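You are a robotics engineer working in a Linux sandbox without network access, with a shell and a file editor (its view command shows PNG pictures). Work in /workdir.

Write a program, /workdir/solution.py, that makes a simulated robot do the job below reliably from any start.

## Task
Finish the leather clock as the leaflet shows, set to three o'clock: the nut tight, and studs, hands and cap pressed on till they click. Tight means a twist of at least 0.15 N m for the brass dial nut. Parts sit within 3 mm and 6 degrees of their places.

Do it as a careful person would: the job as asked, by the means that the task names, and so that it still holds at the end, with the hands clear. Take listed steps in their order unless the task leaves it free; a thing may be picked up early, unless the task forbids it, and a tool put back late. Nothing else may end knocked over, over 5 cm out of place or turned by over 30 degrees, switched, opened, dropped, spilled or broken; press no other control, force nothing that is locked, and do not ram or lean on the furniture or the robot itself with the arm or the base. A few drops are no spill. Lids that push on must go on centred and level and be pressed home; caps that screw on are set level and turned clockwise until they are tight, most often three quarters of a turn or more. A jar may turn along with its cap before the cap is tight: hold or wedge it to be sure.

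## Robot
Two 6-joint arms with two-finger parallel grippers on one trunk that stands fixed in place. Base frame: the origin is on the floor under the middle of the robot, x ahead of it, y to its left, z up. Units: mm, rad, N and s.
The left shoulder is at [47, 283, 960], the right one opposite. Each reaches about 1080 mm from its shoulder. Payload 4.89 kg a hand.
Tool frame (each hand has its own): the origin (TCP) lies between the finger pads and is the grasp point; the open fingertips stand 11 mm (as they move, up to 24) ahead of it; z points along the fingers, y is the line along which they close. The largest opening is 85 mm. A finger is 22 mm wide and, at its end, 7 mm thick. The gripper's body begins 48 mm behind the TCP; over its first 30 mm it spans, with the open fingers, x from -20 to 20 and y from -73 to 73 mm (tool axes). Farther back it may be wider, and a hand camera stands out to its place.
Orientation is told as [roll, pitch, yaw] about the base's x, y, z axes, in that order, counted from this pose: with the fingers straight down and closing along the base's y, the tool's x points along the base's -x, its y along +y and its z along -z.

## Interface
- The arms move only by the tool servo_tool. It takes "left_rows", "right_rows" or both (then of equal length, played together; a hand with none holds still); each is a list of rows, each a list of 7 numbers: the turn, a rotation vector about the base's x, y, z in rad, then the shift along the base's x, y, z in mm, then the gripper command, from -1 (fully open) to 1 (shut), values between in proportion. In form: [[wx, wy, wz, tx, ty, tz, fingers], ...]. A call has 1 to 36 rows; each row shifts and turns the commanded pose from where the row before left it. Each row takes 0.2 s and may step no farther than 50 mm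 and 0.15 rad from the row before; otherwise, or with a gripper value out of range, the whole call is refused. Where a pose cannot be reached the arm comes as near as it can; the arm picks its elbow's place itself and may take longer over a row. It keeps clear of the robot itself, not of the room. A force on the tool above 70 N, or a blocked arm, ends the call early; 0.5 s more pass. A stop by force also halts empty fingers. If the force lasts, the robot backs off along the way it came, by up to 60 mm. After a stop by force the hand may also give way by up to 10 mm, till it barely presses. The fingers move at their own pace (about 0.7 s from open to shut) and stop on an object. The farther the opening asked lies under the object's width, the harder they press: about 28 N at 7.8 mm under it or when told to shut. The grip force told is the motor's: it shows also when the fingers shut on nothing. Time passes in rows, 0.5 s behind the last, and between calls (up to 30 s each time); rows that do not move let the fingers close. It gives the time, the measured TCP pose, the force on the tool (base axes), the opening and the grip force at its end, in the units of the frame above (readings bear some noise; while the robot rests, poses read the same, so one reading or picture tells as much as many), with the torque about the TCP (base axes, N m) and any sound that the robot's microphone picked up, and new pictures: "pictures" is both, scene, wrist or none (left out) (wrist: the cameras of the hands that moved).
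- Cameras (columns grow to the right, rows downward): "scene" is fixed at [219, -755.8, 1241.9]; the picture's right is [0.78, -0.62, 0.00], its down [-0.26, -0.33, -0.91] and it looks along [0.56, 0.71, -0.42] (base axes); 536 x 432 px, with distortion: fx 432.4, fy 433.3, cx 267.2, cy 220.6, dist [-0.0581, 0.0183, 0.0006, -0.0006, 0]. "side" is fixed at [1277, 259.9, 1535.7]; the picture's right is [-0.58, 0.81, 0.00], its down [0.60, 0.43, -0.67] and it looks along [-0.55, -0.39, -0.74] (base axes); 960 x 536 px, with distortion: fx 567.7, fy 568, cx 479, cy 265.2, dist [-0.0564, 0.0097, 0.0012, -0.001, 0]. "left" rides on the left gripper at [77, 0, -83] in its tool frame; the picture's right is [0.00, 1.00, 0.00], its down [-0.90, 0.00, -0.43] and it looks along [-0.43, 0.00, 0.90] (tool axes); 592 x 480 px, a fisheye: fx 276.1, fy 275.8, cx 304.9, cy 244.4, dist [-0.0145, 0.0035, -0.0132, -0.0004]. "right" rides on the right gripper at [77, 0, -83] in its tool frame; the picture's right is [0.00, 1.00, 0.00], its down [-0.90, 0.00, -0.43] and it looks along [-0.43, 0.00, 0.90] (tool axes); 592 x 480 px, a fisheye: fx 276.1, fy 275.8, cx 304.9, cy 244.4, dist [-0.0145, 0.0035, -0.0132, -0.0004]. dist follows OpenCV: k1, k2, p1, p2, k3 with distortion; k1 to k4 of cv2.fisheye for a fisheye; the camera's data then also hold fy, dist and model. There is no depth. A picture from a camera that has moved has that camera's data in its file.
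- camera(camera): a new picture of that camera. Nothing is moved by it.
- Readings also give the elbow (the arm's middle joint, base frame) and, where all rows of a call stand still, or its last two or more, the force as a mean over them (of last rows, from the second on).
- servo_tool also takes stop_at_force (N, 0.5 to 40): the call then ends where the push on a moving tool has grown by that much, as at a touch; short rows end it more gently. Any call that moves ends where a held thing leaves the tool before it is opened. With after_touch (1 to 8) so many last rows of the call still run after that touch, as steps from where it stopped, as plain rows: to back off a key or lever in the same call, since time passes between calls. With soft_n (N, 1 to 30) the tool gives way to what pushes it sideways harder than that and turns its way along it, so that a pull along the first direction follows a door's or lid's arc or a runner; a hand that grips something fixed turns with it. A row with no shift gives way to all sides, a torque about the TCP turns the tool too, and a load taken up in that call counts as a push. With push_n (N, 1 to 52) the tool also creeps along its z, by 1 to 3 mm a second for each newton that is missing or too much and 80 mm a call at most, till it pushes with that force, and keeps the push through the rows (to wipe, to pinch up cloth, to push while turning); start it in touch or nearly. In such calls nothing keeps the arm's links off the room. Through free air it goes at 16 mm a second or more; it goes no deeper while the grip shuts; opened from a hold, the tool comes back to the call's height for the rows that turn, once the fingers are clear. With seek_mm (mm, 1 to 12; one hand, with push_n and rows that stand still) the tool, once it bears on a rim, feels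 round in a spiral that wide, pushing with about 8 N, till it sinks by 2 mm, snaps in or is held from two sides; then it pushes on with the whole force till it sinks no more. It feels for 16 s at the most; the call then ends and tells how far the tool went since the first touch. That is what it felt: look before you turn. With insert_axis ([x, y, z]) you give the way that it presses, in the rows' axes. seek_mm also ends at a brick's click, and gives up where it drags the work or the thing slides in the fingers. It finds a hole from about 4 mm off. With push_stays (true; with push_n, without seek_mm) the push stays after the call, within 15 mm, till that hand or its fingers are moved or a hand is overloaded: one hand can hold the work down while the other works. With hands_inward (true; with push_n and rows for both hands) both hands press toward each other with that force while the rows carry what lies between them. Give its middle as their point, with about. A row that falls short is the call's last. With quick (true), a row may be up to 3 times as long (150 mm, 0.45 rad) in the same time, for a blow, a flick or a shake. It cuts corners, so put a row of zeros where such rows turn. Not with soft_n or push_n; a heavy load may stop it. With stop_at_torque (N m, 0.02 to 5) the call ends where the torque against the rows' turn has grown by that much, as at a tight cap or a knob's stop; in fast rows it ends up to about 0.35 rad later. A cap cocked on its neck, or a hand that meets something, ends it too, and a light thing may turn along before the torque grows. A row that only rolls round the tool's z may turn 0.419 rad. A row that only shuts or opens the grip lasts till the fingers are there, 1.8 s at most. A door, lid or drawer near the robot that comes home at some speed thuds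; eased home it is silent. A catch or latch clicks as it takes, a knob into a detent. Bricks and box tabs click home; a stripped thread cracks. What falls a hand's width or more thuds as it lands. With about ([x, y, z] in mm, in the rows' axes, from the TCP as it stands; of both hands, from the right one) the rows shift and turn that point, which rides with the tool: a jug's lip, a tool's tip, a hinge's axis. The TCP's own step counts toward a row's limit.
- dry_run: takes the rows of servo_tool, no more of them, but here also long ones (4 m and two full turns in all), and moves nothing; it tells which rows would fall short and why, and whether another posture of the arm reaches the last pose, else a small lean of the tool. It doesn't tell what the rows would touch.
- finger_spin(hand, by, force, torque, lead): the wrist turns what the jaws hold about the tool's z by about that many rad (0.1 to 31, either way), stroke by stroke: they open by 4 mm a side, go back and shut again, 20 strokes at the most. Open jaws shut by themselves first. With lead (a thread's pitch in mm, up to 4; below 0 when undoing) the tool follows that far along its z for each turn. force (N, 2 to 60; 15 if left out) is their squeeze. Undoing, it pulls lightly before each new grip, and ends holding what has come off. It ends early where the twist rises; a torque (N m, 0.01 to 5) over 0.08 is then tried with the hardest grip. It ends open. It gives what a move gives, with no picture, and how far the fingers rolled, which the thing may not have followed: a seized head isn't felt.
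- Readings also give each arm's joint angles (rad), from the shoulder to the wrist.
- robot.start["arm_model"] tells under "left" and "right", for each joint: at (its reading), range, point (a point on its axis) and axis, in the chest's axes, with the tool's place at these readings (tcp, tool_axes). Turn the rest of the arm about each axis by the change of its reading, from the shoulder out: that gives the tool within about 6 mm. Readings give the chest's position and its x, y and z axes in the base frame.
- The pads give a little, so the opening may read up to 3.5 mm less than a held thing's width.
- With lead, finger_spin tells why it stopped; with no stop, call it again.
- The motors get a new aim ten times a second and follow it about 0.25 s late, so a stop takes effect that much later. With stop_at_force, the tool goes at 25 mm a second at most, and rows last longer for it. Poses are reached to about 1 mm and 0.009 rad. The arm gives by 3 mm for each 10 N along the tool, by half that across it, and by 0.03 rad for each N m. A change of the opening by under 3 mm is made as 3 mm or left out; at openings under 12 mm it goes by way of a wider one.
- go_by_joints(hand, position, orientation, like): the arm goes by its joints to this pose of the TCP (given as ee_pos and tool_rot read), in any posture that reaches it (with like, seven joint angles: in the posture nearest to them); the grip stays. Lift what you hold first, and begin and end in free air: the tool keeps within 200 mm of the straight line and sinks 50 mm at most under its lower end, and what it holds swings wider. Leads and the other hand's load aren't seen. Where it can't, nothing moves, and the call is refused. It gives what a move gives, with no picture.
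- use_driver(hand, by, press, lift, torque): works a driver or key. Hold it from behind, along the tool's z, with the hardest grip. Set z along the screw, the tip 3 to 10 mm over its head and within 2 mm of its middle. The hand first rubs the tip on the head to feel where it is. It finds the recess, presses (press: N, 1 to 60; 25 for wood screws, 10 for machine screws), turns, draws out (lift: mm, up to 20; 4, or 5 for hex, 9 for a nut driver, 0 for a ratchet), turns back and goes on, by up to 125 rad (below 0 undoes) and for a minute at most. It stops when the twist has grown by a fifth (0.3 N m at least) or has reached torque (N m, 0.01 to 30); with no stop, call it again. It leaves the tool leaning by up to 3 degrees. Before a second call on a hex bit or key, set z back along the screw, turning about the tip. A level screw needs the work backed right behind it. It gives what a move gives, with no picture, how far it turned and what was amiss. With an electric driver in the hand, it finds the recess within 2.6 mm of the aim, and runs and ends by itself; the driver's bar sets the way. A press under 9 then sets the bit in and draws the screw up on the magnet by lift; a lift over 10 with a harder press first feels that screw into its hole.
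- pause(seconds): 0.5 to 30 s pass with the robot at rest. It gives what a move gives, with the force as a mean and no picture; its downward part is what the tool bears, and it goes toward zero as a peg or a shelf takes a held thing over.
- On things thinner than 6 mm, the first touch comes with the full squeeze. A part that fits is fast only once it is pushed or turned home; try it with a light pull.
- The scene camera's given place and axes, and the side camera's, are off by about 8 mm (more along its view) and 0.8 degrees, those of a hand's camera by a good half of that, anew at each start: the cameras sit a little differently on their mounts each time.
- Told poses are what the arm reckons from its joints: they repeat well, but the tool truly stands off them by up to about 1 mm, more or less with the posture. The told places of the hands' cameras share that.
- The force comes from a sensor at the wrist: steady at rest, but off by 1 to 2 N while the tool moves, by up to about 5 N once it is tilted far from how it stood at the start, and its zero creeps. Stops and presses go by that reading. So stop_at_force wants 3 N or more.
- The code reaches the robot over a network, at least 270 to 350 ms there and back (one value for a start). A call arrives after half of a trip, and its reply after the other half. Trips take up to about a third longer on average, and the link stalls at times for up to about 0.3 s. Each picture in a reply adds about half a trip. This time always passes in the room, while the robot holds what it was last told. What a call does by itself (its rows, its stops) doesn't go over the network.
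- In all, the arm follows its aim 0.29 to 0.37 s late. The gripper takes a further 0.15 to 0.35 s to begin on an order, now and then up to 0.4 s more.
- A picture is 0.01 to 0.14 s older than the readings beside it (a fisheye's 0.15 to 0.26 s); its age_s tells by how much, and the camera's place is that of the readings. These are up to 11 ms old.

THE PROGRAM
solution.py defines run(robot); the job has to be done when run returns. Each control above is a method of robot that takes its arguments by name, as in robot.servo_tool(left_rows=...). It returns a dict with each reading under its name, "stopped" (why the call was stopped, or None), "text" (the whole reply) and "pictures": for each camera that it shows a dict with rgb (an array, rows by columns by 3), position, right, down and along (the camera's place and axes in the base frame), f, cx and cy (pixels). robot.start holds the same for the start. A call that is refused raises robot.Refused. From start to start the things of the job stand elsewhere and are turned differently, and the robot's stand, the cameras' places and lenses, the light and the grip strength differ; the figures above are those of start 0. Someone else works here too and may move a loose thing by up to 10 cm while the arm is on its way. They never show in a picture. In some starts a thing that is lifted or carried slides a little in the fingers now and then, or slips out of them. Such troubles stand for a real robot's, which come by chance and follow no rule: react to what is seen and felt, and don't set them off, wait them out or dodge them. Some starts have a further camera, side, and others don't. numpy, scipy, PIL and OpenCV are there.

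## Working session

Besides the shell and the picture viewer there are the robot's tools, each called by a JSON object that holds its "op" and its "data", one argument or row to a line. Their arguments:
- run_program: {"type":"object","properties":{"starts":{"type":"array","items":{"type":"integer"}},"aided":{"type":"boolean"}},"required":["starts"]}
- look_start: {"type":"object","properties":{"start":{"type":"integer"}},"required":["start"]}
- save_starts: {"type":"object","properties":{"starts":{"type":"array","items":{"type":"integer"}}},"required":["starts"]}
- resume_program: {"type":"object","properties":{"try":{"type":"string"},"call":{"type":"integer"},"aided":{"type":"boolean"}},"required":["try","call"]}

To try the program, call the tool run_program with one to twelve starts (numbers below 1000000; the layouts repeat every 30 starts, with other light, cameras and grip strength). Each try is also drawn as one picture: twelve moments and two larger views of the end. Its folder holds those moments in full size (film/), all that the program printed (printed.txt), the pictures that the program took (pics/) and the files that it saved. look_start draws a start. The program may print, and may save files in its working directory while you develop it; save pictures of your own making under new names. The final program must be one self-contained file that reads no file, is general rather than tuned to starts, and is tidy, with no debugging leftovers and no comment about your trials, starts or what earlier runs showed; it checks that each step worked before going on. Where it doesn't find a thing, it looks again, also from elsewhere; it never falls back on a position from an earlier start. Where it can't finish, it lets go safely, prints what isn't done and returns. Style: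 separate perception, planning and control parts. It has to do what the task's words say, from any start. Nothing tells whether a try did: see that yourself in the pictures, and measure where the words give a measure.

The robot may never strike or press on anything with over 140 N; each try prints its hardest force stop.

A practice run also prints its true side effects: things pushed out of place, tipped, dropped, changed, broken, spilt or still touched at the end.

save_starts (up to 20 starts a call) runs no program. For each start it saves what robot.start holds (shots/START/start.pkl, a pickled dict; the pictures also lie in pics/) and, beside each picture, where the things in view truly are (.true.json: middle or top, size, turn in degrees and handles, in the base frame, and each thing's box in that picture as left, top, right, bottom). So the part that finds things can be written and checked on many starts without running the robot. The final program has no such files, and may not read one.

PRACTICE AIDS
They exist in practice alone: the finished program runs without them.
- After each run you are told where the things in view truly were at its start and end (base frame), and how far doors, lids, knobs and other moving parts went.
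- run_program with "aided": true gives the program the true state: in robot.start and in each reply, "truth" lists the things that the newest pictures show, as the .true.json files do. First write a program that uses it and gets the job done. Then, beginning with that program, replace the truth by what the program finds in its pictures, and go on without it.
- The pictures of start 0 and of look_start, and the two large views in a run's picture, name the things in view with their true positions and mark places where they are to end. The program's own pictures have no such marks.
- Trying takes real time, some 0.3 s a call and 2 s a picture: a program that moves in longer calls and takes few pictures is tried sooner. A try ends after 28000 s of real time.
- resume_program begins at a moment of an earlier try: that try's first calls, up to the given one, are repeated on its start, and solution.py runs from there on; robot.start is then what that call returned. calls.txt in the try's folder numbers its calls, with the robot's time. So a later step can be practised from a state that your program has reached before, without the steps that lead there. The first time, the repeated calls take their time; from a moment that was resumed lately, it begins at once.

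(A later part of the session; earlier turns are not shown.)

```bash
cd /workdir; python3 - <<'E'
import json,glob,pickle
for s in range(30):
    d={}
    for f in glob.glob(f'/workdir/shots/{s}/pics/*.true.json'):
        for t in json.load(open(f))['things']:
            d[(t['name'],tuple(t['centre']))]=t
    st=pickle.load(open(f'shots/{s}/start.pkl','rb'))
    print('---',s,list(st['pictures']),st['left_ee_pos'],st['right_ee_pos'],st['chest position'],st['left_tool_rot'])
    print('; '.join(f"{t['name'].split()[0]}{'' if t['name'].split()[0] not in ('leather','brass') else t['name'].split()[-1]} {[int(x) for x in t['centre']]} t{t['tilt']}" + (f" y{t['yaw']}" if 'dial' in t['name'] and 'nut' not in t['name'] else '') for k,t in sorted(d.items())))
E
```

```text
--- 0 ['scene', 'right', 'left', 'side'] [669.7, 225.9, 1049.1] [546.1, -280.5, 1053.7] [0.1, 0.0, 959.9] [0.0, 0.0, 0.0]
black [653, 97, 754] t0; black [750, -459, 754] t0; black [828, -242, 753] t90; brassnut [781, 261, 748] t0; leatherdial [801, -98, 778] t0 y-90.0; leatherrosette [692, 244, 748] t0; round [639, -250, 752] t90; round [791, 99, 752] t90; round [810, -450, 752] t90; round [812, 46, 752] t90; round [872, 246, 752] t90; round [903, -450, 752] t90; round [950, -449, 752] t90; round [984, 82, 743] t90; short [937, -258, 748] t0; turquoise [653, 173, 755] t0
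--- 1 ['scene', 'right', 'left', 'side'] [545.6, 130.0, 993.6] [617.9, -365.6, 1091.0] [-0.1, -0.0, 960.1] [0.0, 0.0, 0.0]
black [680, -350, 754] t0; black [938, 220, 754] t0; black [943, -352, 754] t0; brassnut [732, 62, 748] t0; leatherdial [822, -131, 778] t0 y-92.0; leatherrosette [667, 78, 748] t0; round [694, -274, 752] t90; round [775, 196, 752] t90; round [791, -331, 752] t90; round [806, -406, 752] t90; round [813, 80, 752] t90; round [944, -465, 752] t90; round [959, 64, 752] t90; round [975, -221, 752] t90; short [634, -131, 748] t0; turquoise [859, 20, 753] t40
--- 2 ['scene', 'right', 'left', 'side'] [540.0, 150.3, 1074.3] [522.3, -203.9, 1092.6] [0.2, 0.1, 959.8] [0.0, 0.0, 0.0]
black [782, 192, 754] t0; black [865, -196, 753] t151; black [936, -210, 754] t0; brassnut [644, 114, 748] t0; leatherdial [814, -65, 778] t0 y-89.0; leatherrosette [672, 227, 748] t0; round [658, -110, 752] t90; round [692, -381, 752] t90; round [727, 328, 745] t130; round [758, -329, 752] t90; round [819, -216, 752] t90; round [838, 77, 752] t90; round [937, 137, 752] t90; round [949, 304, 752] t90; short [697, -317, 748] t0; turquoise [798, 131, 755] t0
--- 3 ['scene', 'right', 'left', 'side'] [641.5, 180.6, 1001.6] [633.4, -333.1, 1016.9] [0.1, -0.1, 960.0] [0.0, 0.0, 0.0]
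black [776, -384, 754] t0; black [933, 120, 754] t0; black [947, -380, 754] t0; brassnut [628, 186, 748] t0; leatherdial [803, -56, 778] t0 y-88.0; leatherrosette [732, 114, 748] t0; round [622, -243, 742] t50; round [635, -88, 752] t90; round [645, 96, 752] t90; round [685, 227, 752] t90; round [779, -195, 752] t90; round [787, -270, 752] t90; round [833, -386, 752] t90; round [890, 97, 752] t90; short [633, -145, 752] t40; turquoise [918, 155, 755] t0
--- 4 ['scene', 'right', 'left', 'side'] [602.3, 182.3, 1039.6] [655.6, -411.6, 1076.6] [0.2, -0.1, 960.0] [0.0, 0.002, 0.002]
black [733, -529, 743] t46; black [788, -494, 754] t0; black [940, 68, 753] t151; brassnut [762, 98, 748] t0; leatherdial [810, -104, 778] t0 y88.0; leatherrosette [614, -17, 746] t15; round [652, -455, 752] t90; round [654, -369, 752] t90; round [686, 141, 752] t90; round [696, 218, 752] t90; round [736, 177, 752] t90; round [863, -509, 752] t90; round [921, -474, 752] t90; round [935, 169, 752] t90; short [609, -296, 748] t0; turquoise [755, 42, 755] t0
--- 5 ['scene', 'right', 'left', 'side'] [571.7, 262.0, 1052.2] [638.4, -326.9, 1029.6] [0.2, 0.1, 960.1] [0.0, -0.002, -0.002]
black [637, -71, 754] t0; black [909, -382, 754] t0; black [989, 176, 743] t46; brassnut [619, 214, 748] t0; leatherdial [792, -28, 778] t0 y-90.0; leatherrosette [614, 49, 748] t20; round [646, -361, 752] t90; round [656, -187, 752] t90; round [666, 228, 752] t90; round [779, -325, 752] t90; round [910, 230, 752] t90; round [914, 189, 752] t90; round [938, -206, 752] t90; round [976, 235, 743] t90; short [846, -384, 748] t0; turquoise [779, 270, 755] t0
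--- 6 ['scene', 'right', 'left', 'side'] [518.2, 213.0, 1022.1] [514.8, -222.3, 1077.1] [0.2, -0.1, 960.2] [0.0, 0.002, 0.0]
black [666, -296, 754] t0; black [770, -339, 754] t0; black [848, 342, 753] t151; brassnut [796, 263, 748] t0; leatherdial [802, 9, 778] t0 y-91.0; leatherrosette [807, 361, 748] t0; round [642, -172, 752] t90; round [717, 154, 752] t90; round [733, 351, 752] t90; round [735, 271, 752] t90; round [743, -242, 752] t90; round [780, 167, 752] t90; round [843, -119, 752] t90; round [931, -152, 752] t90; short [631, -38, 750] t22; turquoise [676, 260, 755] t0
--- 7 ['scene', 'right', 'left', 'side'] [587.3, 256.0, 1058.6] [540.7, -150.3, 1023.1] [0.1, 0.1, 960.0] [0.0, 0.0, 0.0]
black [776, 253, 754] t0; black [925, -301, 754] t0; black [954, -97, 754] t0; brassnut [706, 416, 748] t0; leatherdial [806, 66, 778] t0 y-91.0; leatherrosette [651, 231, 748] t0; round [669, -275, 752] t90; round [780, -287, 752] t90; round [792, 346, 754] t180; round [833, -82, 752] t90; round [893, 417, 752] t90; round [924, -138, 752] t90; round [963, 33, 752] t90; round [964, 411, 752] t90; short [610, 65, 739] t0; turquoise [846, 384, 753] t40
--- 8 ['scene', 'right', 'left', 'side'] [621.1, 289.7, 1056.4] [534.3, -297.3, 1075.0] [0.1, -0.0, 959.8] [-0.002, 0.0, 0.0]
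black [634, 111, 754] t0; black [685, -277, 754] t0; black [709, -386, 754] t0; brassnut [929, 295, 748] t0; leatherdial [796, -43, 778] t0 y-87.0; leatherrosette [648, 188, 748] t0; round [638, -75, 752] t90; round [719, -322, 752] t90; round [769, -322, 752] t90; round [814, 316, 752] t90; round [855, -188, 752] t90; round [857, -359, 752] t90; round [863, -409, 752] t90; round [935, 190, 752] t90; short [772, -414, 748] t0; turquoise [731, 236, 755] t0
--- 9 ['scene', 'right', 'left', 'side'] [615.5, 331.6, 1044.5] [390.9, -609.5, 1006.1] [-0.0, -0.2, 959.8] [-0.002, -0.002, 0.002]
black [645, -119, 754] t0; black [926, 272, 754] t0; black [937, -337, 754] t0; brassnut [949, 191, 748] t0; leatherdial [801, 7, 778] t0 y-90.0; leatherrosette [659, 235, 748] t0; round [700, 356, 752] t90; round [753, 151, 752] t90; round [764, -180, 752] t90; round [788, -304, 752] t90; round [834, -348, 752] t90; round [837, 390, 743] t90; round [850, -133, 754] t166; round [903, -332, 752] t90; short [618, -283, 748] t0; turquoise [868, 404, 746] t147
--- 10 ['scene', 'right', 'left', 'side'] [626.5, 271.4, 1025.9] [631.6, -307.8, 1008.5] [-0.0, 0.0, 960.1] [0.0, 0.0, 0.0]
black [776, -261, 754] t0; black [822, 153, 754] t156; black [967, -317, 754] t0; brassnut [940, 216, 748] t0; leatherdial [811, 31, 778] t0 y-86.0; leatherrosette [882, 389, 748] t0; round [678, 210, 752] t90; round [692, -186, 752] t90; round [697, 294, 752] t90; round [760, 171, 752] t90; round [774, 381, 752] t90; round [812, -224, 752] t90; round [815, -162, 752] t90; round [834, -118, 752] t90; short [780, -335, 748] t0; turquoise [768, 278, 755] t0
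--- 11 ['scene', 'right', 'left', 'side'] [646.7, 322.8, 1046.0] [665.4, -259.2, 1082.5] [0.1, 0.0, 959.8] [0.0, 0.0, 0.0]
black [739, 294, 754] t0; black [774, -437, 744] t151; black [828, -430, 744] t90; brassnut [819, 237, 748] t0; leatherdial [821, -39, 778] t0 y-92.0; leatherrosette [731, 156, 748] t0; round [680, 244, 752] t90; round [777, -175, 752] t90; round [778, -325, 752] t90; round [920, 108, 752] t90; round [934, -288, 752] t90; round [944, -194, 752] t90; round [955, 112, 752] t90; round [985, 383, 743] t90; short [947, -384, 748] t0; turquoise [812, 290, 755] t0
--- 12 ['scene', 'right', 'left', 'side'] [536.6, 162.1, 1043.2] [555.5, -392.3, 1013.1] [0.1, 0.1, 959.9] [0.0, 0.0, 0.0]
black [669, -290, 754] t0; black [828, 155, 752] t46; black [909, -444, 754] t0; brassnut [786, 43, 748] t0; leatherdial [853, -123, 778] t0 y89.0; leatherrosette [713, 219, 748] t0; round [671, -429, 752] t90; round [681, 164, 752] t90; round [724, -338, 752] t90; round [775, 87, 752] t90; round [796, -407, 752] t90; round [813, 225, 752] t90; round [865, -452, 752] t90; round [964, 229, 752] t90; short [643, -84, 748] t0; turquoise [958, 20, 755] t0
--- 13 ['scene', 'right', 'left', 'side'] [589.9, 309.5, 1022.9] [526.5, -191.5, 1059.0] [-0.0, -0.1, 959.9] [0.0, 0.0, 0.0]
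black [682, -439, 744] t90; black [856, 323, 754] t0; black [888, -404, 754] t0; brassnut [630, 146, 748] t0; leatherdial [801, -43, 778] t0 y-90.0; leatherrosette [770, 155, 748] t0; round [611, -238, 743] t90; round [612, -302, 743] t90; round [629, 92, 752] t90; round [703, 269, 752] t90; round [777, -330, 752] t90; round [805, 300, 752] t90; round [855, -364, 752] t90; round [899, 366, 742] t50; short [689, -242, 748] t0; turquoise [747, 290, 755] t0
--- 14 ['scene', 'right', 'left', 'side'] [555.8, 72.2, 1098.7] [499.3, -388.2, 1039.0] [-0.0, -0.0, 960.0] [0.002, 0.0, 0.0]
black [651, -470, 754] t0; black [667, 79, 754] t0; black [925, -283, 754] t0; brassnut [683, 211, 748] t0; leatherdial [806, -132, 778] t0 y-93.0; leatherrosette [623, -65, 746] t14; round [717, -481, 752] t90; round [730, 120, 752] t90; round [783, -431, 752] t90; round [786, -513, 743] t90; round [803, -272, 752] t90; round [849, -514, 745] t130; round [903, 215, 752] t90; round [967, 130, 752] t90; short [871, -526, 744] t10; turquoise [788, 220, 755] t0
--- 15 ['scene', 'right', 'left', 'side'] [567.7, 311.7, 1077.1] [535.0, -167.3, 1058.8] [-0.0, 0.0, 960.1] [0.0, -0.002, 0.0]
black [659, -166, 754] t0; black [751, 289, 754] t0; black [951, -325, 754] t0; brassnut [913, 302, 748] t0; leatherdial [816, -34, 778] t0 y-91.0; leatherrosette [784, 207, 748] t0; round [625, 131, 743] t90; round [640, -121, 752] t90; round [650, -14, 752] t90; round [682, 250, 752] t90; round [798, -226, 752] t90; round [800, 301, 752] t90; round [814, -370, 752] t90; round [965, 61, 752] t90; short [867, -379, 748] t0; turquoise [609, 143, 746] t180
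--- 16 ['scene', 'right', 'left', 'side'] [654.0, 241.9, 1028.0] [592.1, -200.1, 1058.2] [-0.1, 0.3, 960.0] [0.0, 0.0, 0.0]
black [803, 226, 752] t46; black [816, -291, 753] t151; black [858, -288, 754] t0; brassnut [809, 378, 748] t0; leatherdial [724, 13, 778] t0 y-88.0; leatherrosette [654, 330, 748] t0; round [653, 247, 752] t90; round [702, 216, 752] t90; round [729, -146, 752] t90; round [744, 394, 752] t90; round [751, 331, 752] t90; round [759, -297, 752] t90; round [903, 16, 752] t90; round [928, -170, 752] t90; short [771, -192, 748] t0; turquoise [916, 379, 755] t0
--- 17 ['scene', 'right', 'left', 'side'] [682.8, 290.4, 1004.0] [653.3, -360.8, 1057.7] [-0.1, 0.1, 960.0] [0.0, 0.0, 0.0]
black [621, -84, 743] t46; black [688, 177, 754] t0; black [895, -322, 758] t0; brassnut [798, 258, 748] t0; leatherdial [853, -55, 778] t0 y-176.0; leatherrosette [739, 154, 748] t0; round [680, 9, 752] t90; round [681, 287, 752] t90; round [741, -294, 752] t90; round [771, -259, 752] t90; round [799, 207, 752] t90; round [907, -385, 752] t90; round [920, 280, 752] t90; round [960, -264, 752] t90; short [730, -363, 748] t0; turquoise [671, 60, 755] t0
--- 18 ['scene', 'right', 'left', 'side'] [546.3, 124.4, 1079.7] [609.1, -316.7, 1062.5] [0.1, -0.2, 960.0] [0.0, 0.0, 0.0]
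black [627, -220, 754] t0; black [716, -192, 754] t0; black [922, 106, 754] t0; brassnut [755, 262, 748] t0; leatherdial [791, -29, 778] t0 y-91.0; leatherrosette [932, 309, 748] t0; round [676, 316, 752] t90; round [759, 336, 752] t90; round [811, -174, 752] t90; round [878, -173, 752] t90; round [921, 201, 752] t90; round [936, -382, 752] t90; round [940, -180, 752] t90; round [940, -33, 752] t90; short [627, -289, 748] t0; turquoise [669, 232, 755] t0
--- 19 ['scene', 'right', 'left', 'side'] [535.7, 164.0, 1085.1] [573.6, -207.7, 1065.4] [0.1, 0.0, 959.9] [0.0, 0.0, 0.0]
black [822, 160, 754] t37; black [930, -147, 754] t0; black [950, -294, 754] t0; brassnut [776, 233, 748] t0; leatherdial [801, 7, 778] t0 y-90.0; leatherrosette [788, 390, 745] t13; round [649, 61, 752] t90; round [659, 322, 752] t90; round [673, -306, 752] t90; round [781, 284, 752] t90; round [814, -142, 752] t90; round [817, -350, 752] t90; round [939, 148, 752] t90; round [986, -48, 743] t90; short [760, -352, 748] t0; turquoise [883, 370, 755] t0
--- 20 ['scene', 'right', 'left', 'side'] [521.4, 206.0, 1040.2] [662.1, -258.7, 1089.7] [-0.0, 0.1, 960.0] [0.0, 0.0, 0.0]
black [703, -401, 744] t151; black [920, -143, 754] t0; black [926, 212, 754] t0; brassnut [716, 187, 748] t0; leatherdial [794, 12, 778] t0 y-90.0; leatherrosette [880, 358, 748] t0; round [636, -163, 752] t90; round [712, 356, 752] t90; round [734, -297, 752] t90; round [770, -139, 752] t90; round [814, 350, 752] t90; round [819, -349, 752] t90; round [866, -137, 752] t90; round [992, 99, 743] t90; short [682, -301, 748] t0; turquoise [675, 361, 755] t0
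--- 21 ['scene', 'right', 'left', 'side'] [546.1, 287.9, 1013.9] [633.7, -218.1, 1085.1] [0.1, -0.1, 960.1] [0.0, 0.0, 0.0]
black [642, 171, 754] t0; black [759, -300, 754] t0; black [874, -270, 752] t46; brassnut [747, 397, 748] t0; leatherdial [809, 52, 778] t0 y-92.0; leatherrosette [672, 275, 748] t0; round [678, -170, 752] t90; round [704, 381, 752] t90; round [782, 193, 752] t90; round [801, 324, 752] t90; round [826, -93, 752] t90; round [866, -318, 752] t90; round [901, -92, 752] t90; round [947, -141, 752] t90; short [681, -293, 748] t0; turquoise [959, 345, 755] t0
--- 22 ['scene', 'right', 'left', 'side'] [547.0, 123.5, 997.3] [528.2, -419.3, 1053.4] [0.2, 0.0, 960.2] [0.0, 0.0, 0.0]
black [809, -290, 754] t0; black [842, 197, 754] t0; black [940, -554, 744] t151; brassnut [629, 36, 744] t24; leatherdial [818, -147, 778] t0 y-89.0; leatherrosette [748, 225, 747] t18; round [640, 96, 752] t90; round [654, -95, 752] t90; round [714, -456, 752] t90; round [744, 66, 752] t90; round [793, -416, 752] t90; round [859, -504, 752] t90; round [944, 16, 752] t90; round [967, -373, 752] t90; short [733, -364, 748] t0; turquoise [972, -156, 755] t0
--- 23 ['scene', 'right', 'left', 'side'] [505.9, 241.7, 1095.0] [651.3, -288.1, 1010.6] [0.1, -0.0, 960.0] [0.0, 0.0, 0.0]
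black [686, -316, 754] t0; black [739, 313, 754] t0; black [789, -285, 753] t151; brassnut [670, 225, 748] t0; leatherdial [853, -22, 778] t0 y5.0; leatherrosette [788, 246, 748] t0; round [668, -60, 752] t90; round [683, 274, 752] t90; round [698, 174, 752] t90; round [767, -242, 752] t90; round [862, -393, 752] t90; round [921, 293, 752] t90; round [942, -305, 752] t90; round [954, 161, 752] t90; short [659, -218, 748] t0; turquoise [976, 303, 755] t0
--- 24 ['scene', 'right', 'left', 'side'] [631.8, 234.1, 1073.9] [688.8, -265.0, 1047.8] [0.3, 0.1, 960.2] [-0.002, 0.002, 0.002]
black [679, 52, 754] t0; black [893, -187, 753] t151; black [951, -365, 754] t0; brassnut [816, 201, 748] t0; leatherdial [830, -53, 778] t0 y-91.0; leatherrosette [679, 167, 748] t0; round [657, -260, 752] t90; round [667, -69, 752] t90; round [768, 212, 752] t90; round [815, 313, 752] t90; round [842, -202, 752] t90; round [926, -409, 752] t90; round [983, 214, 752] t90; round [986, 248, 752] t90; short [841, -399, 748] t0; turquoise [913, 93, 755] t0
--- 25 ['scene', 'right', 'left', 'side'] [690.0, 358.5, 1030.3] [536.6, -166.0, 1012.2] [0.0, 0.0, 960.0] [0.0, 0.0, 0.0]
black [588, -230, 744] t151; black [662, 318, 754] t0; black [945, -292, 754] t0; brassnut [640, 174, 748] t0; leatherdial [808, -7, 778] t0 y-91.0; leatherrosette [640, 247, 748] t0; round [621, -34, 743] t90; round [654, -101, 752] t90; round [657, -12, 752] t90; round [657, 65, 752] t90; round [750, -208, 752] t90; round [774, -243, 752] t90; round [798, 244, 752] t90; round [806, 198, 752] t90; short [900, -355, 748] t0; turquoise [730, 155, 755] t0
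--- 26 ['scene', 'right', 'left', 'side'] [663.8, 300.3, 1092.0] [581.2, -322.5, 1025.8] [-0.2, -0.0, 960.0] [0.0, 0.0, 0.0]
black [592, -83, 744] t151; black [643, 42, 754] t0; black [789, -151, 752] t48; brassnut [645, 184, 748] t0; leatherdial [798, 21, 778] t0 y-91.0; leatherrosette [701, 366, 748] t0; round [698, 178, 752] t90; round [712, 216, 752] t90; round [717, -140, 752] t90; round [784, 243, 752] t90; round [790, 166, 752] t90; round [871, -302, 752] t90; round [948, 30, 752] t90; round [978, -63, 743] t90; short [929, -275, 749] t0; turquoise [765, 322, 755] t0
--- 27 ['scene', 'right', 'left', 'side'] [660.0, 253.9, 1054.5] [649.3, -328.7, 1000.1] [0.0, 0.2, 960.0] [0.0, 0.0, 0.0]
black [627, -255, 754] t0; black [707, -270, 754] t0; black [941, 118, 754] t0; brassnut [621, 167, 746] t35; leatherdial [801, -43, 778] t0 y-90.0; leatherrosette [628, 14, 748] t0; round [682, 318, 752] t90; round [683, -382, 752] t90; round [712, 226, 752] t90; round [719, -371, 752] t90; round [753, 202, 752] t90; round [776, -320, 752] t90; round [789, 141, 754] t166; round [924, -187, 752] t90; short [928, -379, 748] t0; turquoise [990, 76, 746] t0
--- 28 ['scene', 'right', 'left', 'side'] [558.9, 214.6, 1001.1] [549.9, -244.2, 1063.1] [0.0, 0.1, 960.2] [0.0, 0.0, 0.0]
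black [600, -277, 744] t151; black [690, -246, 754] t0; black [924, 165, 754] t0; brassnut [624, 232, 748] t0; leatherdial [830, -58, 778] t0 y9.0; leatherrosette [649, 36, 748] t0; round [634, -122, 752] t90; round [640, 150, 752] t90; round [750, 355, 743] t90; round [773, -279, 752] t90; round [787, -356, 752] t90; round [793, -252, 754] t180; round [795, 293, 752] t90; round [979, 147, 743] t90; short [687, -300, 748] t0; turquoise [843, 366, 746] t161
--- 29 ['scene', 'right', 'left', 'side'] [534.7, 168.0, 1025.9] [660.0, -351.6, 1077.9] [-0.0, -0.0, 960.0] [0.0, 0.0, 0.0]
black [839, 252, 754] t0; black [885, -428, 754] t0; black [947, -258, 754] t0; brassnut [882, 24, 748] t0; leatherdial [756, -153, 778] t0 y-177.0; leatherrosette [760, 88, 748] t0; round [603, 93, 743] t90; round [685, -323, 752] t90; round [738, 150, 752] t90; round [752, -425, 752] t90; round [783, 274, 752] t90; round [906, -154, 752] t90; round [928, 258, 752] t90; round [972, -346, 752] t90; short [681, -464, 748] t0; turquoise [791, 216, 753] t40
```

```bash
cd /workdir; python3 - <<'E'
import cv2, numpy as np
for k,grp in enumerate([(1,2,3,4),(5,6,7,9),(14,17,22,23),(25,27,28,29)]):
    ims=[]
    for s in grp:
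        im=cv2.imread(f'shots/{s}/pics/000_side.png')
        im=cv2.resize(im,(960,536))
        cv2.putText(im,str(s),(10,40),0,1.2,(0,255,255),2)
        ims.append(im)
    cv2.imwrite(f'v/g{k}.png',np.vstack([np.hstack(ims[:2]),np.hstack(ims[2:])]))
E
```

```text
(no output)
```

View /workdir/v/g0.png

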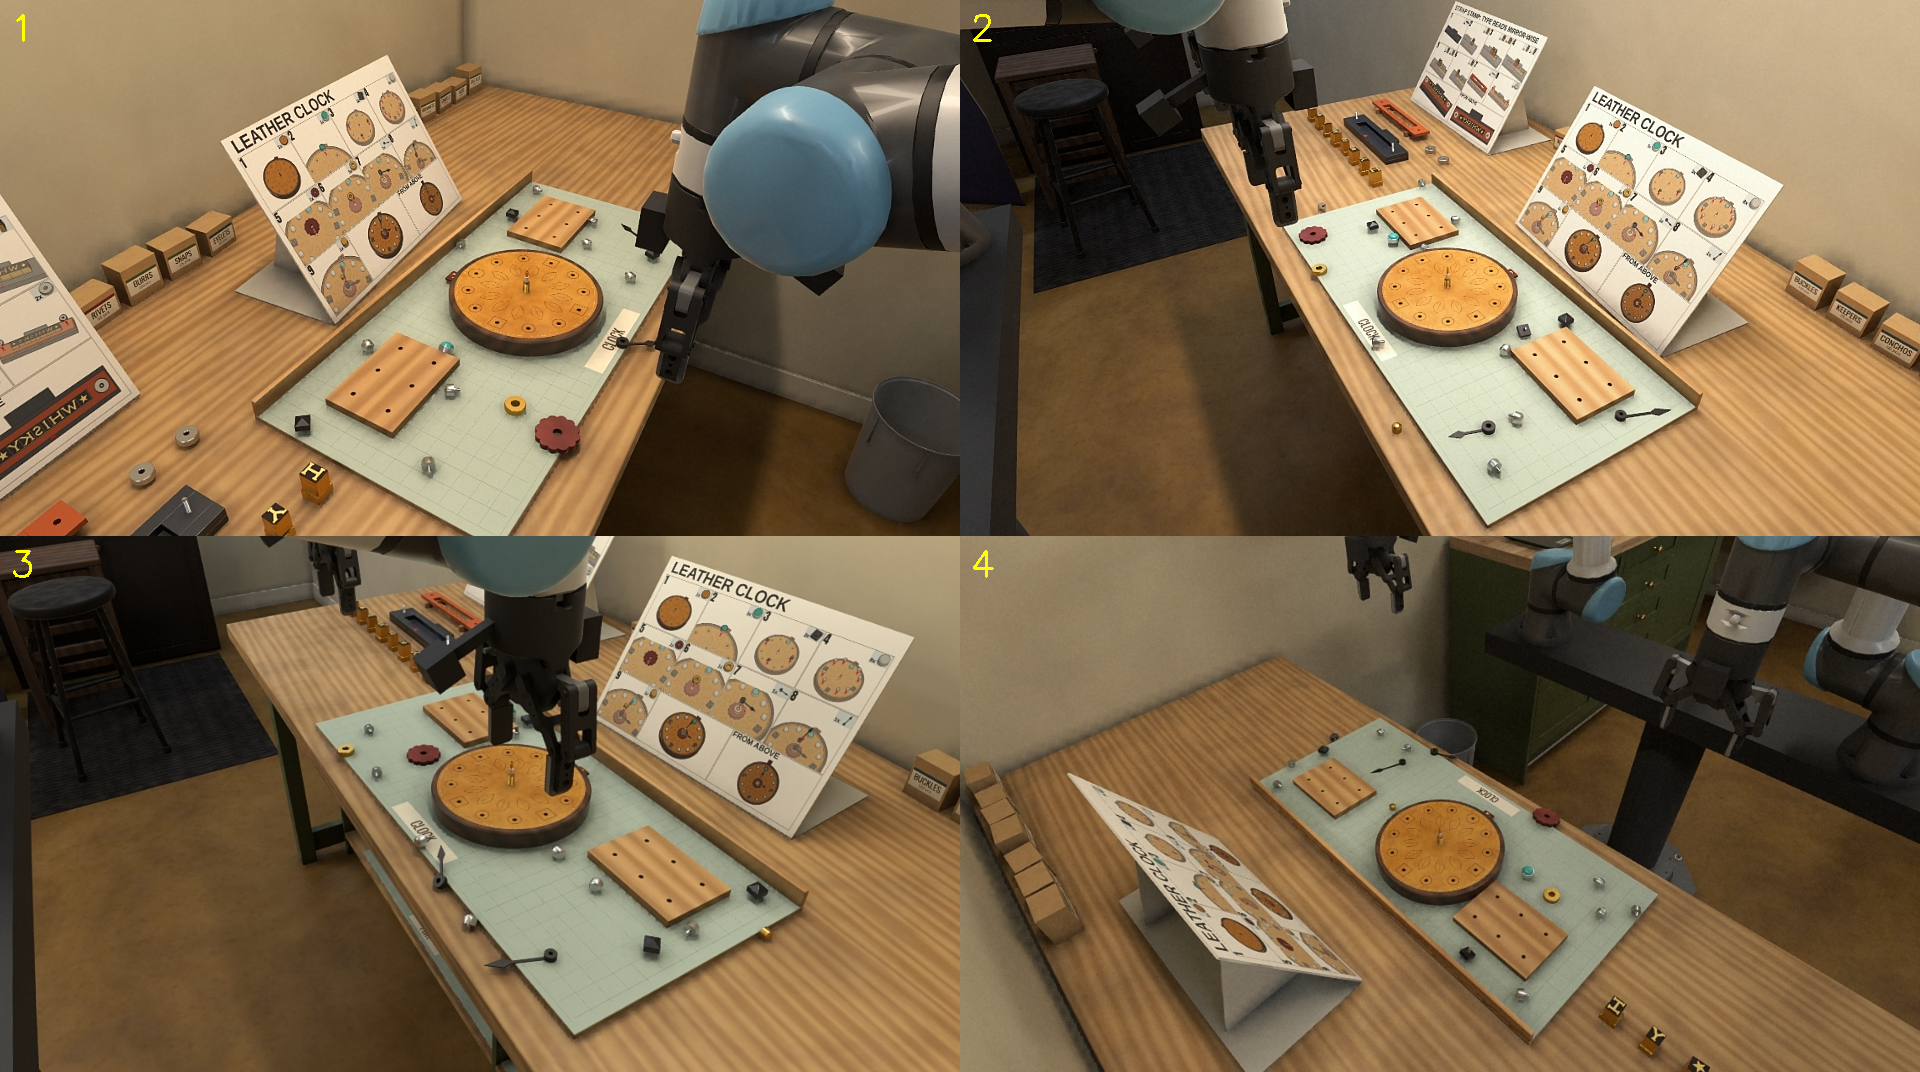

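View /workdir/v/g2.png

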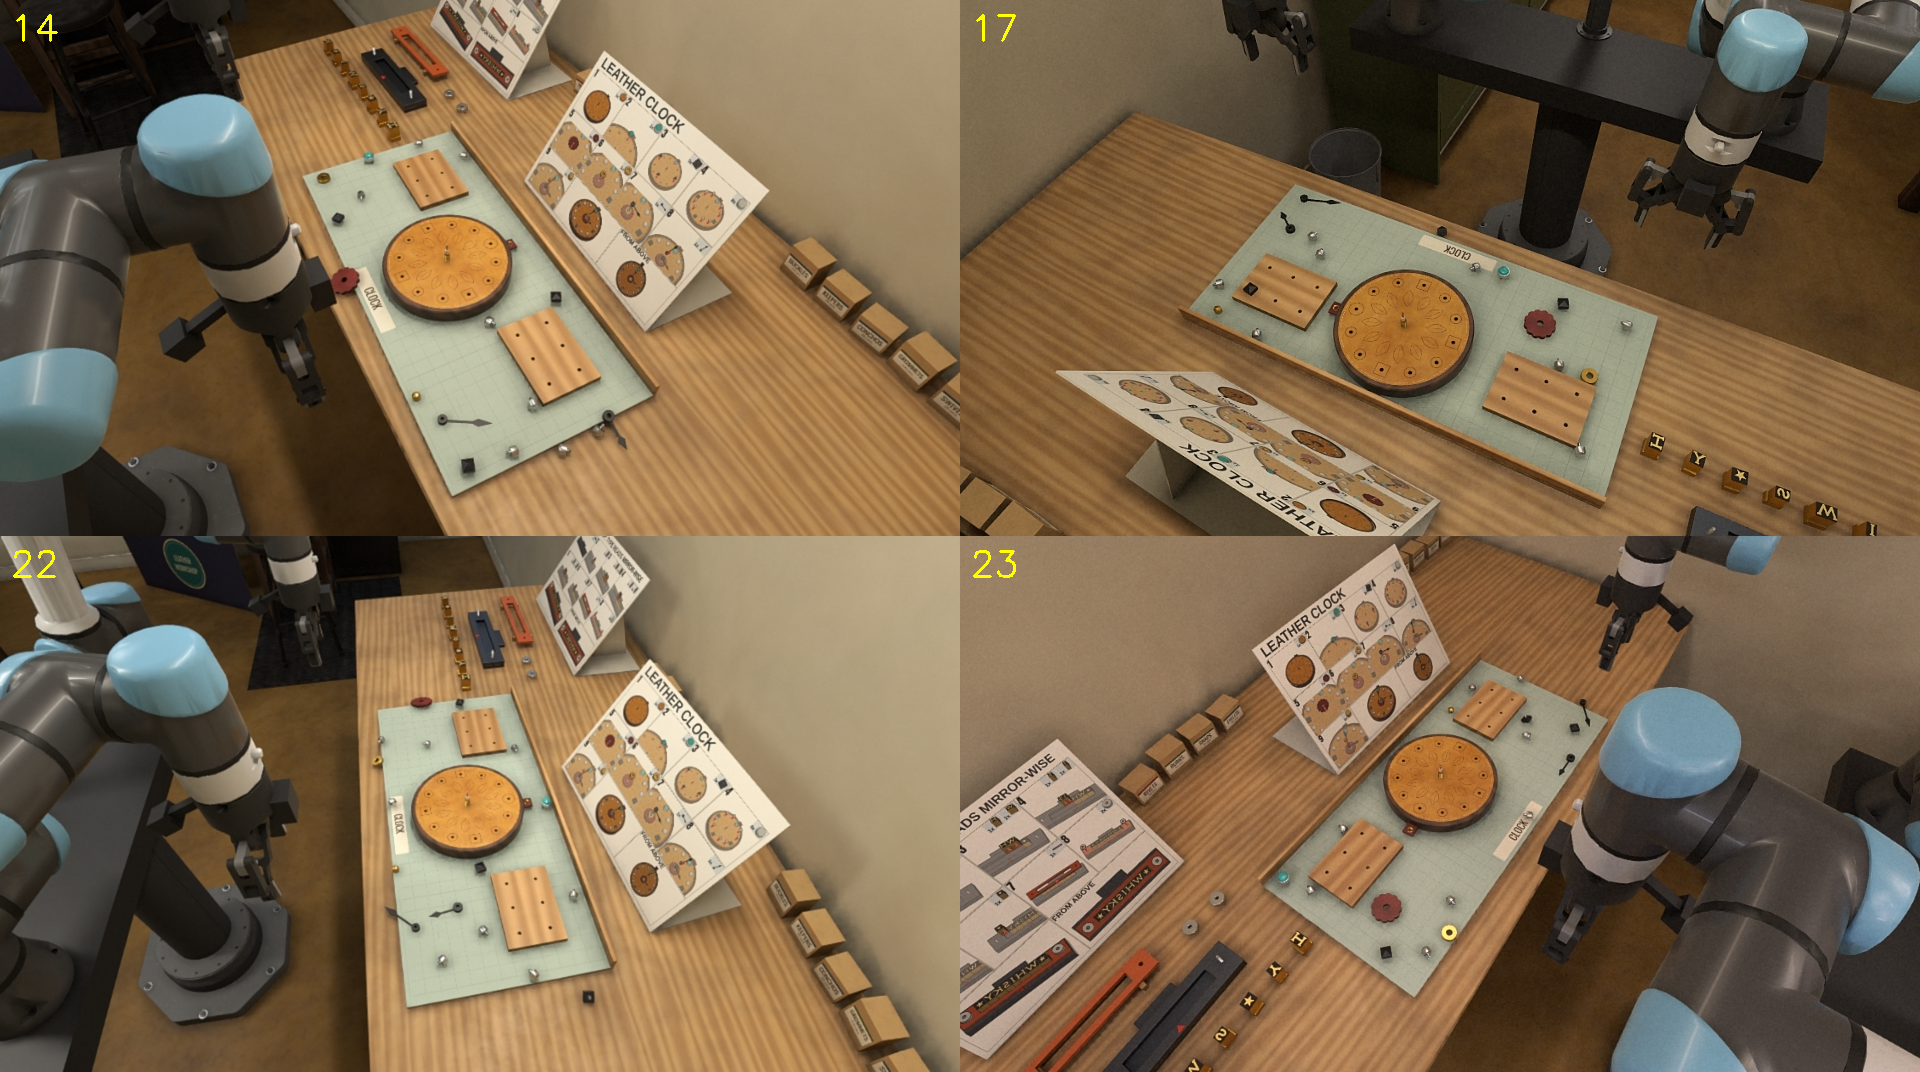

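```bash
mkdir -p /workdir/dev && cd /workdir && cat > dev/base.py <<'E'
import time, pickle
import numpy as np, cv2
from scipy.spatial.transform import Rotation as Rot
R0=np.diag([-1.,1,-1])
def rv(v): return Rot.from_rotvec(v).as_matrix()
def Rz(a): return rv([0,0,a])
def Ry(a): return rv([0,a,0])
def Rx(a): return rv([a,0,0])
class Arm:
    def __init__(s,robot,side):
        s.robot,s.side=robot,side; s.r=robot.start; s.g=-1.
    @property
    def p(s): return np.array(s.r[s.side+'_ee_pos'],float)
    @property
    def R(s): return Rot.from_euler('xyz',s.r[s.side+'_tool_rot']).as_matrix()@R0
    def rows(s,p,R,g,step=40,rstep=.14,p0=None,Rs=None):
        p0=s.p if p0 is None else p0; Rs=s.R if Rs is None else Rs
        d=np.array(p,float)-p0; w=Rot.from_matrix(R@Rs.T).as_rotvec()
        n=int(max(1,np.ceil(np.linalg.norm(d)/step),np.ceil(np.linalg.norm(w)/rstep)))
        return [list(w/n)+list(d/n)+[g]]*n
    def go(s,p,R=None,g=None,step=40,rstep=.14,hold=0,**kw):
        R=s.R if R is None else R
        if g is not None: s.g=g
        rows=s.rows(p,R,s.g,step,rstep)+[[0]*6+[s.g]]*hold
        while rows:
            t=time.time()
            s.r=s.robot.servo_tool(**{s.side+'_rows':[[float(x) for x in r] for r in rows[:36]]},**kw); rows=rows[36:]
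            print(s.side,'go',np.round(p,1),'->',s.p,'rot err %.4f'%np.linalg.norm(Rot.from_matrix(R@s.R.T).as_rotvec()),'F',s.r[s.side+'_force'],'w',s.r[s.side+'_width'],s.r[s.side+'_grip_force'],s.r['stopped'],'t',s.r['time_s'],'real %.1f'%(time.time()-t))
            if s.r['stopped']: break
        return s.r
    def shot(s,name,cam=None):
        t=time.time()
        r=s.robot.camera(camera=cam or s.side)
        pic=r['pictures'][cam or s.side]
        pickle.dump({k:v for k,v in r.items()},open(name+'.pkl','wb'))
        cv2.imwrite(name+'.png',pic['rgb'][...,::-1])
        print('shot',name,'real %.1f'%(time.time()-t))
        return r
E
cat > dev/e1.py <<'E'
def run(robot):
    R=Arm(robot,'right'); L=Arm(robot,'left')
    print(robot.start.keys()); print(robot.start['truth'])
    R.go([800,-100,900],R0); r=R.shot('dial_a'); print(r['text']); print(r.keys())
    R.go([830,-100,850],R0); R.shot('dial_b')
    R.go([930,-80,900],Ry(-.6)@R0); R.shot('leaf_a'); print(R.r['text'])
    R.go([950,-140,880],Ry(-.6)@R0); R.shot('leaf_b')
    R.go([950,-20,880],Ry(-.6)@R0); R.shot('leaf_c')
    R.go([850,-242,900],R0)
    for n,(x,y) in dict(pyr90=(828,-242),hour=(937,-258),r1=(903,-450),r2=(810,-450),pyr0=(750,-459),minute=(680,-340),r3=(639,-250)).items():
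        R.go([x,y,840],R0); R.go([x+25,y,800],R0); R.shot(n); R.go([x,y,840],R0)
    R.go([600,-400,1000],R0)
    for n,(x,y) in dict(turq=(653,173),ros=(692,244),nut=(781,261),r4=(812,70),r5=(872,246)).items():
        L.go([x,y,840],R0); L.go([x+25,y,800],R0); L.shot(n); L.go([x,y,840],R0)
E
cat dev/base.py dev/e1.py > solution.py
```

```text
(no output)
```

{"op": "run_program", "data": {
  "starts": [0],
  "aided": true
}}

```text
start 0: the program ran to its end; ended at 80 s after 60 calls; force stops 0; side effects: none; picture: runs/003_start0/film.png
truly, at the start (base frame, mm): leather clock dial middle [801.0, -98.0, 778.0], turned -90.0 degrees; leather rosette middle [692.0, 244.0, 748.0], turned 179.0 degrees; turquoise stud middle [653.0, 173.0, 755.0], turned 97.0 degrees; round silver stud middle [791.0, 99.0, 752.0], turned 110.0 degrees; round silver stud middle [639.0, -250.0, 752.0], turned 169.0 degrees; black pyramid stud middle [828.0, -242.0, 753.0], turned -85.0 degrees; round silver stud middle [812.0, 46.0, 752.0], turned -149.0 degrees; round silver stud middle [950.0, -449.0, 752.0], turned 46.0 degrees; black pyramid stud middle [653.0, 97.0, 754.0], turned -60.0 degrees; round silver stud middle [810.0, -450.0, 752.0], turned 92.0 degrees; round silver stud middle [984.0, 82.0, 743.0], turned -67.0 degrees; black pyramid stud middle [750.0, -459.0, 754.0], turned 17.0 degrees; round silver stud middle [872.0, 246.0, 752.0], turned 72.0 degrees; round silver stud middle [903.0, -450.0, 752.0], turned -159.0 degrees; brass dial nut middle [781.0, 261.0, 748.0], turned 125.0 degrees; short hour hand middle [937.0, -258.0, 748.0], turned -70.0 degrees
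truly, at the end (base frame, mm): leather clock dial middle [801.0, -98.0, 778.0], turned -90.0 degrees; leather rosette middle [692.0, 244.0, 748.0], turned 179.0 degrees; turquoise stud middle [653.0, 173.0, 755.0], turned 97.0 degrees; round silver stud middle [791.0, 99.0, 752.0], turned 110.0 degrees; round silver stud middle [639.0, -250.0, 752.0], turned 169.0 degrees; black pyramid stud middle [828.0, -242.0, 753.0], turned -85.0 degrees; round silver stud middle [812.0, 46.0, 752.0], turned -149.0 degrees; round silver stud middle [950.0, -449.0, 752.0], turned 46.0 degrees; black pyramid stud middle [653.0, 97.0, 754.0], turned -60.0 degrees; round silver stud middle [810.0, -450.0, 752.0], turned 92.0 degrees; round silver stud middle [984.0, 82.0, 743.0], turned -67.0 degrees; black pyramid stud middle [750.0, -459.0, 754.0], turned 17.0 degrees; round silver stud middle [872.0, 246.0, 752.0], turned 72.0 degrees; round silver stud middle [903.0, -450.0, 752.0], turned -159.0 degrees; brass dial nut middle [781.0, 261.0, 748.0], turned 125.0 degrees; short hour hand middle [937.0, -258.0, 748.0], turned -70.0 degrees
705 -340  800] -> [ 705.1 -340.2  799.4] rot err 0.0045 F [0.1, 0.5, 0.2] w 85.3 0.0 None t 44.4 real 0.5
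shot minute real 0.7
right go [ 680 -340  840] -> [ 679.7 -340.5  840.6] rot err 0.0028 F [0.6, 0.1, -0.3] w 85.3 0.1 None t 46.3 real 0.5
right go [ 639 -250  840] -> [ 639.  -249.5  840. ] rot err 0.0058 F [0.6, 0.3, 0.2] w 85.3 0.0 None t 47.9 real 0.7
right go [ 664 -250  800] -> [ 664.2 -250.3  800.5] rot err 0.0049 F [0.5, 0.3, 0.1] w 85.3 0.1 None t 49.3 real 0.5
shot r3 real 0.8
right go [ 639 -250  840] -> [ 639.1 -249.7  839.3] rot err 0.0057 F [0.8, 0.1, -0.6] w 85.3 0.0 None t 51.4 real 0.6
right go [ 600 -400 1000] -> [ 599.5 -400.  1000.1] rot err 0.0035 F [0.2, 0.2, -0.1] w 85.3 0.0 None t 53.5 real 0.8
left go [653 173 840] -> [652.9 173.3 840.3] rot err 0.0022 F [0.0, 0.4, 0.1] w 85.3 0.0 None t 55.8 real 0.7
left go [678 173 800] -> [677.9 172.3 800.3] rot err 0.0000 F [-0.1, -0.7, -0.1] w 85.3 0.1 None t 57.2 real 0.5
shot turq real 0.9
left go [653 173 840] -> [652.9 173.5 839.6] rot err 0.0000 F [-0.4, -0.4, 0.3] w 85.3 0.1 None t 59.1 real 0.5
left go [692 244 840] -> [692.1 244.  839.8] rot err 0.0010 F [-0.1, -0.1, 0.0] w 85.3 0.0 None t 60.7 real 0.5
left go [717 244 800] -> [717.  243.7 800.8] rot err 0.0010 F [0.0, -0.1, -0.7] w 85.3 0.0 None t 62.1 real 0.5
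shot ros real 0.8
left go [692 244 840] -> [692.2 243.7 839.4] rot err 0.0020 F [0.0, -0.1, 0.3] w 85.3 0.0 None t 64.1 real 0.6
left go [781 261 840] -> [780.3 261.3 840.4] rot err 0.0010 F [-0.6, -0.6, -0.3] w 85.3 0.1 None t 65.7 real 0.5
left go [806 261 800] -> [806.6 260.7 799.6] rot err 0.0010 F [-0.2, 0.0, 0.1] w 85.3 0.0 None t 67.2 real 0.5
shot nut real 0.8
left go [781 261 840] -> [780.9 261.4 840.2] rot err 0.0020 F [0.2, -0.4, -0.3] w 85.3 0.1 None t 69.2 real 0.6
left go [812  70 840] -> [811.5  70.2 840.1] rot err 0.0022 F [-0.2, -0.3, -0.3] w 85.3 0.0 None t 71.3 real 0.7
left go [837  70 800] -> [837.2  70.  800.4] rot err 0.0010 F [-0.5, -0.2, 0.5] w 85.3 0.1 None t 72.7 real 0.5
shot r4 real 0.9
left go [812  70 840] -> [812.3  70.3 839.3] rot err 0.0000 F [-0.6, -0.1, 0.0] w 85.3 0.0 None t 74.7 real 0.6
left go [872 246 840] -> [871.8 245.  840.2] rot err 0.0010 F [0.2, -0.1, -0.1] w 85.3 0.2 None t 76.7 real 0.7
left go [897 246 800] -> [896.9 246.4 799.9] rot err 0.0010 F [-0.2, -0.5, 0.2] w 85.3 0.0 None t 78.1 real 0.5
shot r5 real 0.9
left go [872 246 840] -> [872.5 245.9 839.8] rot err 0.0050 F [-0.1, -0.1, 0.0] w 85.3 0.1 None t 80.0 real 0.6
```

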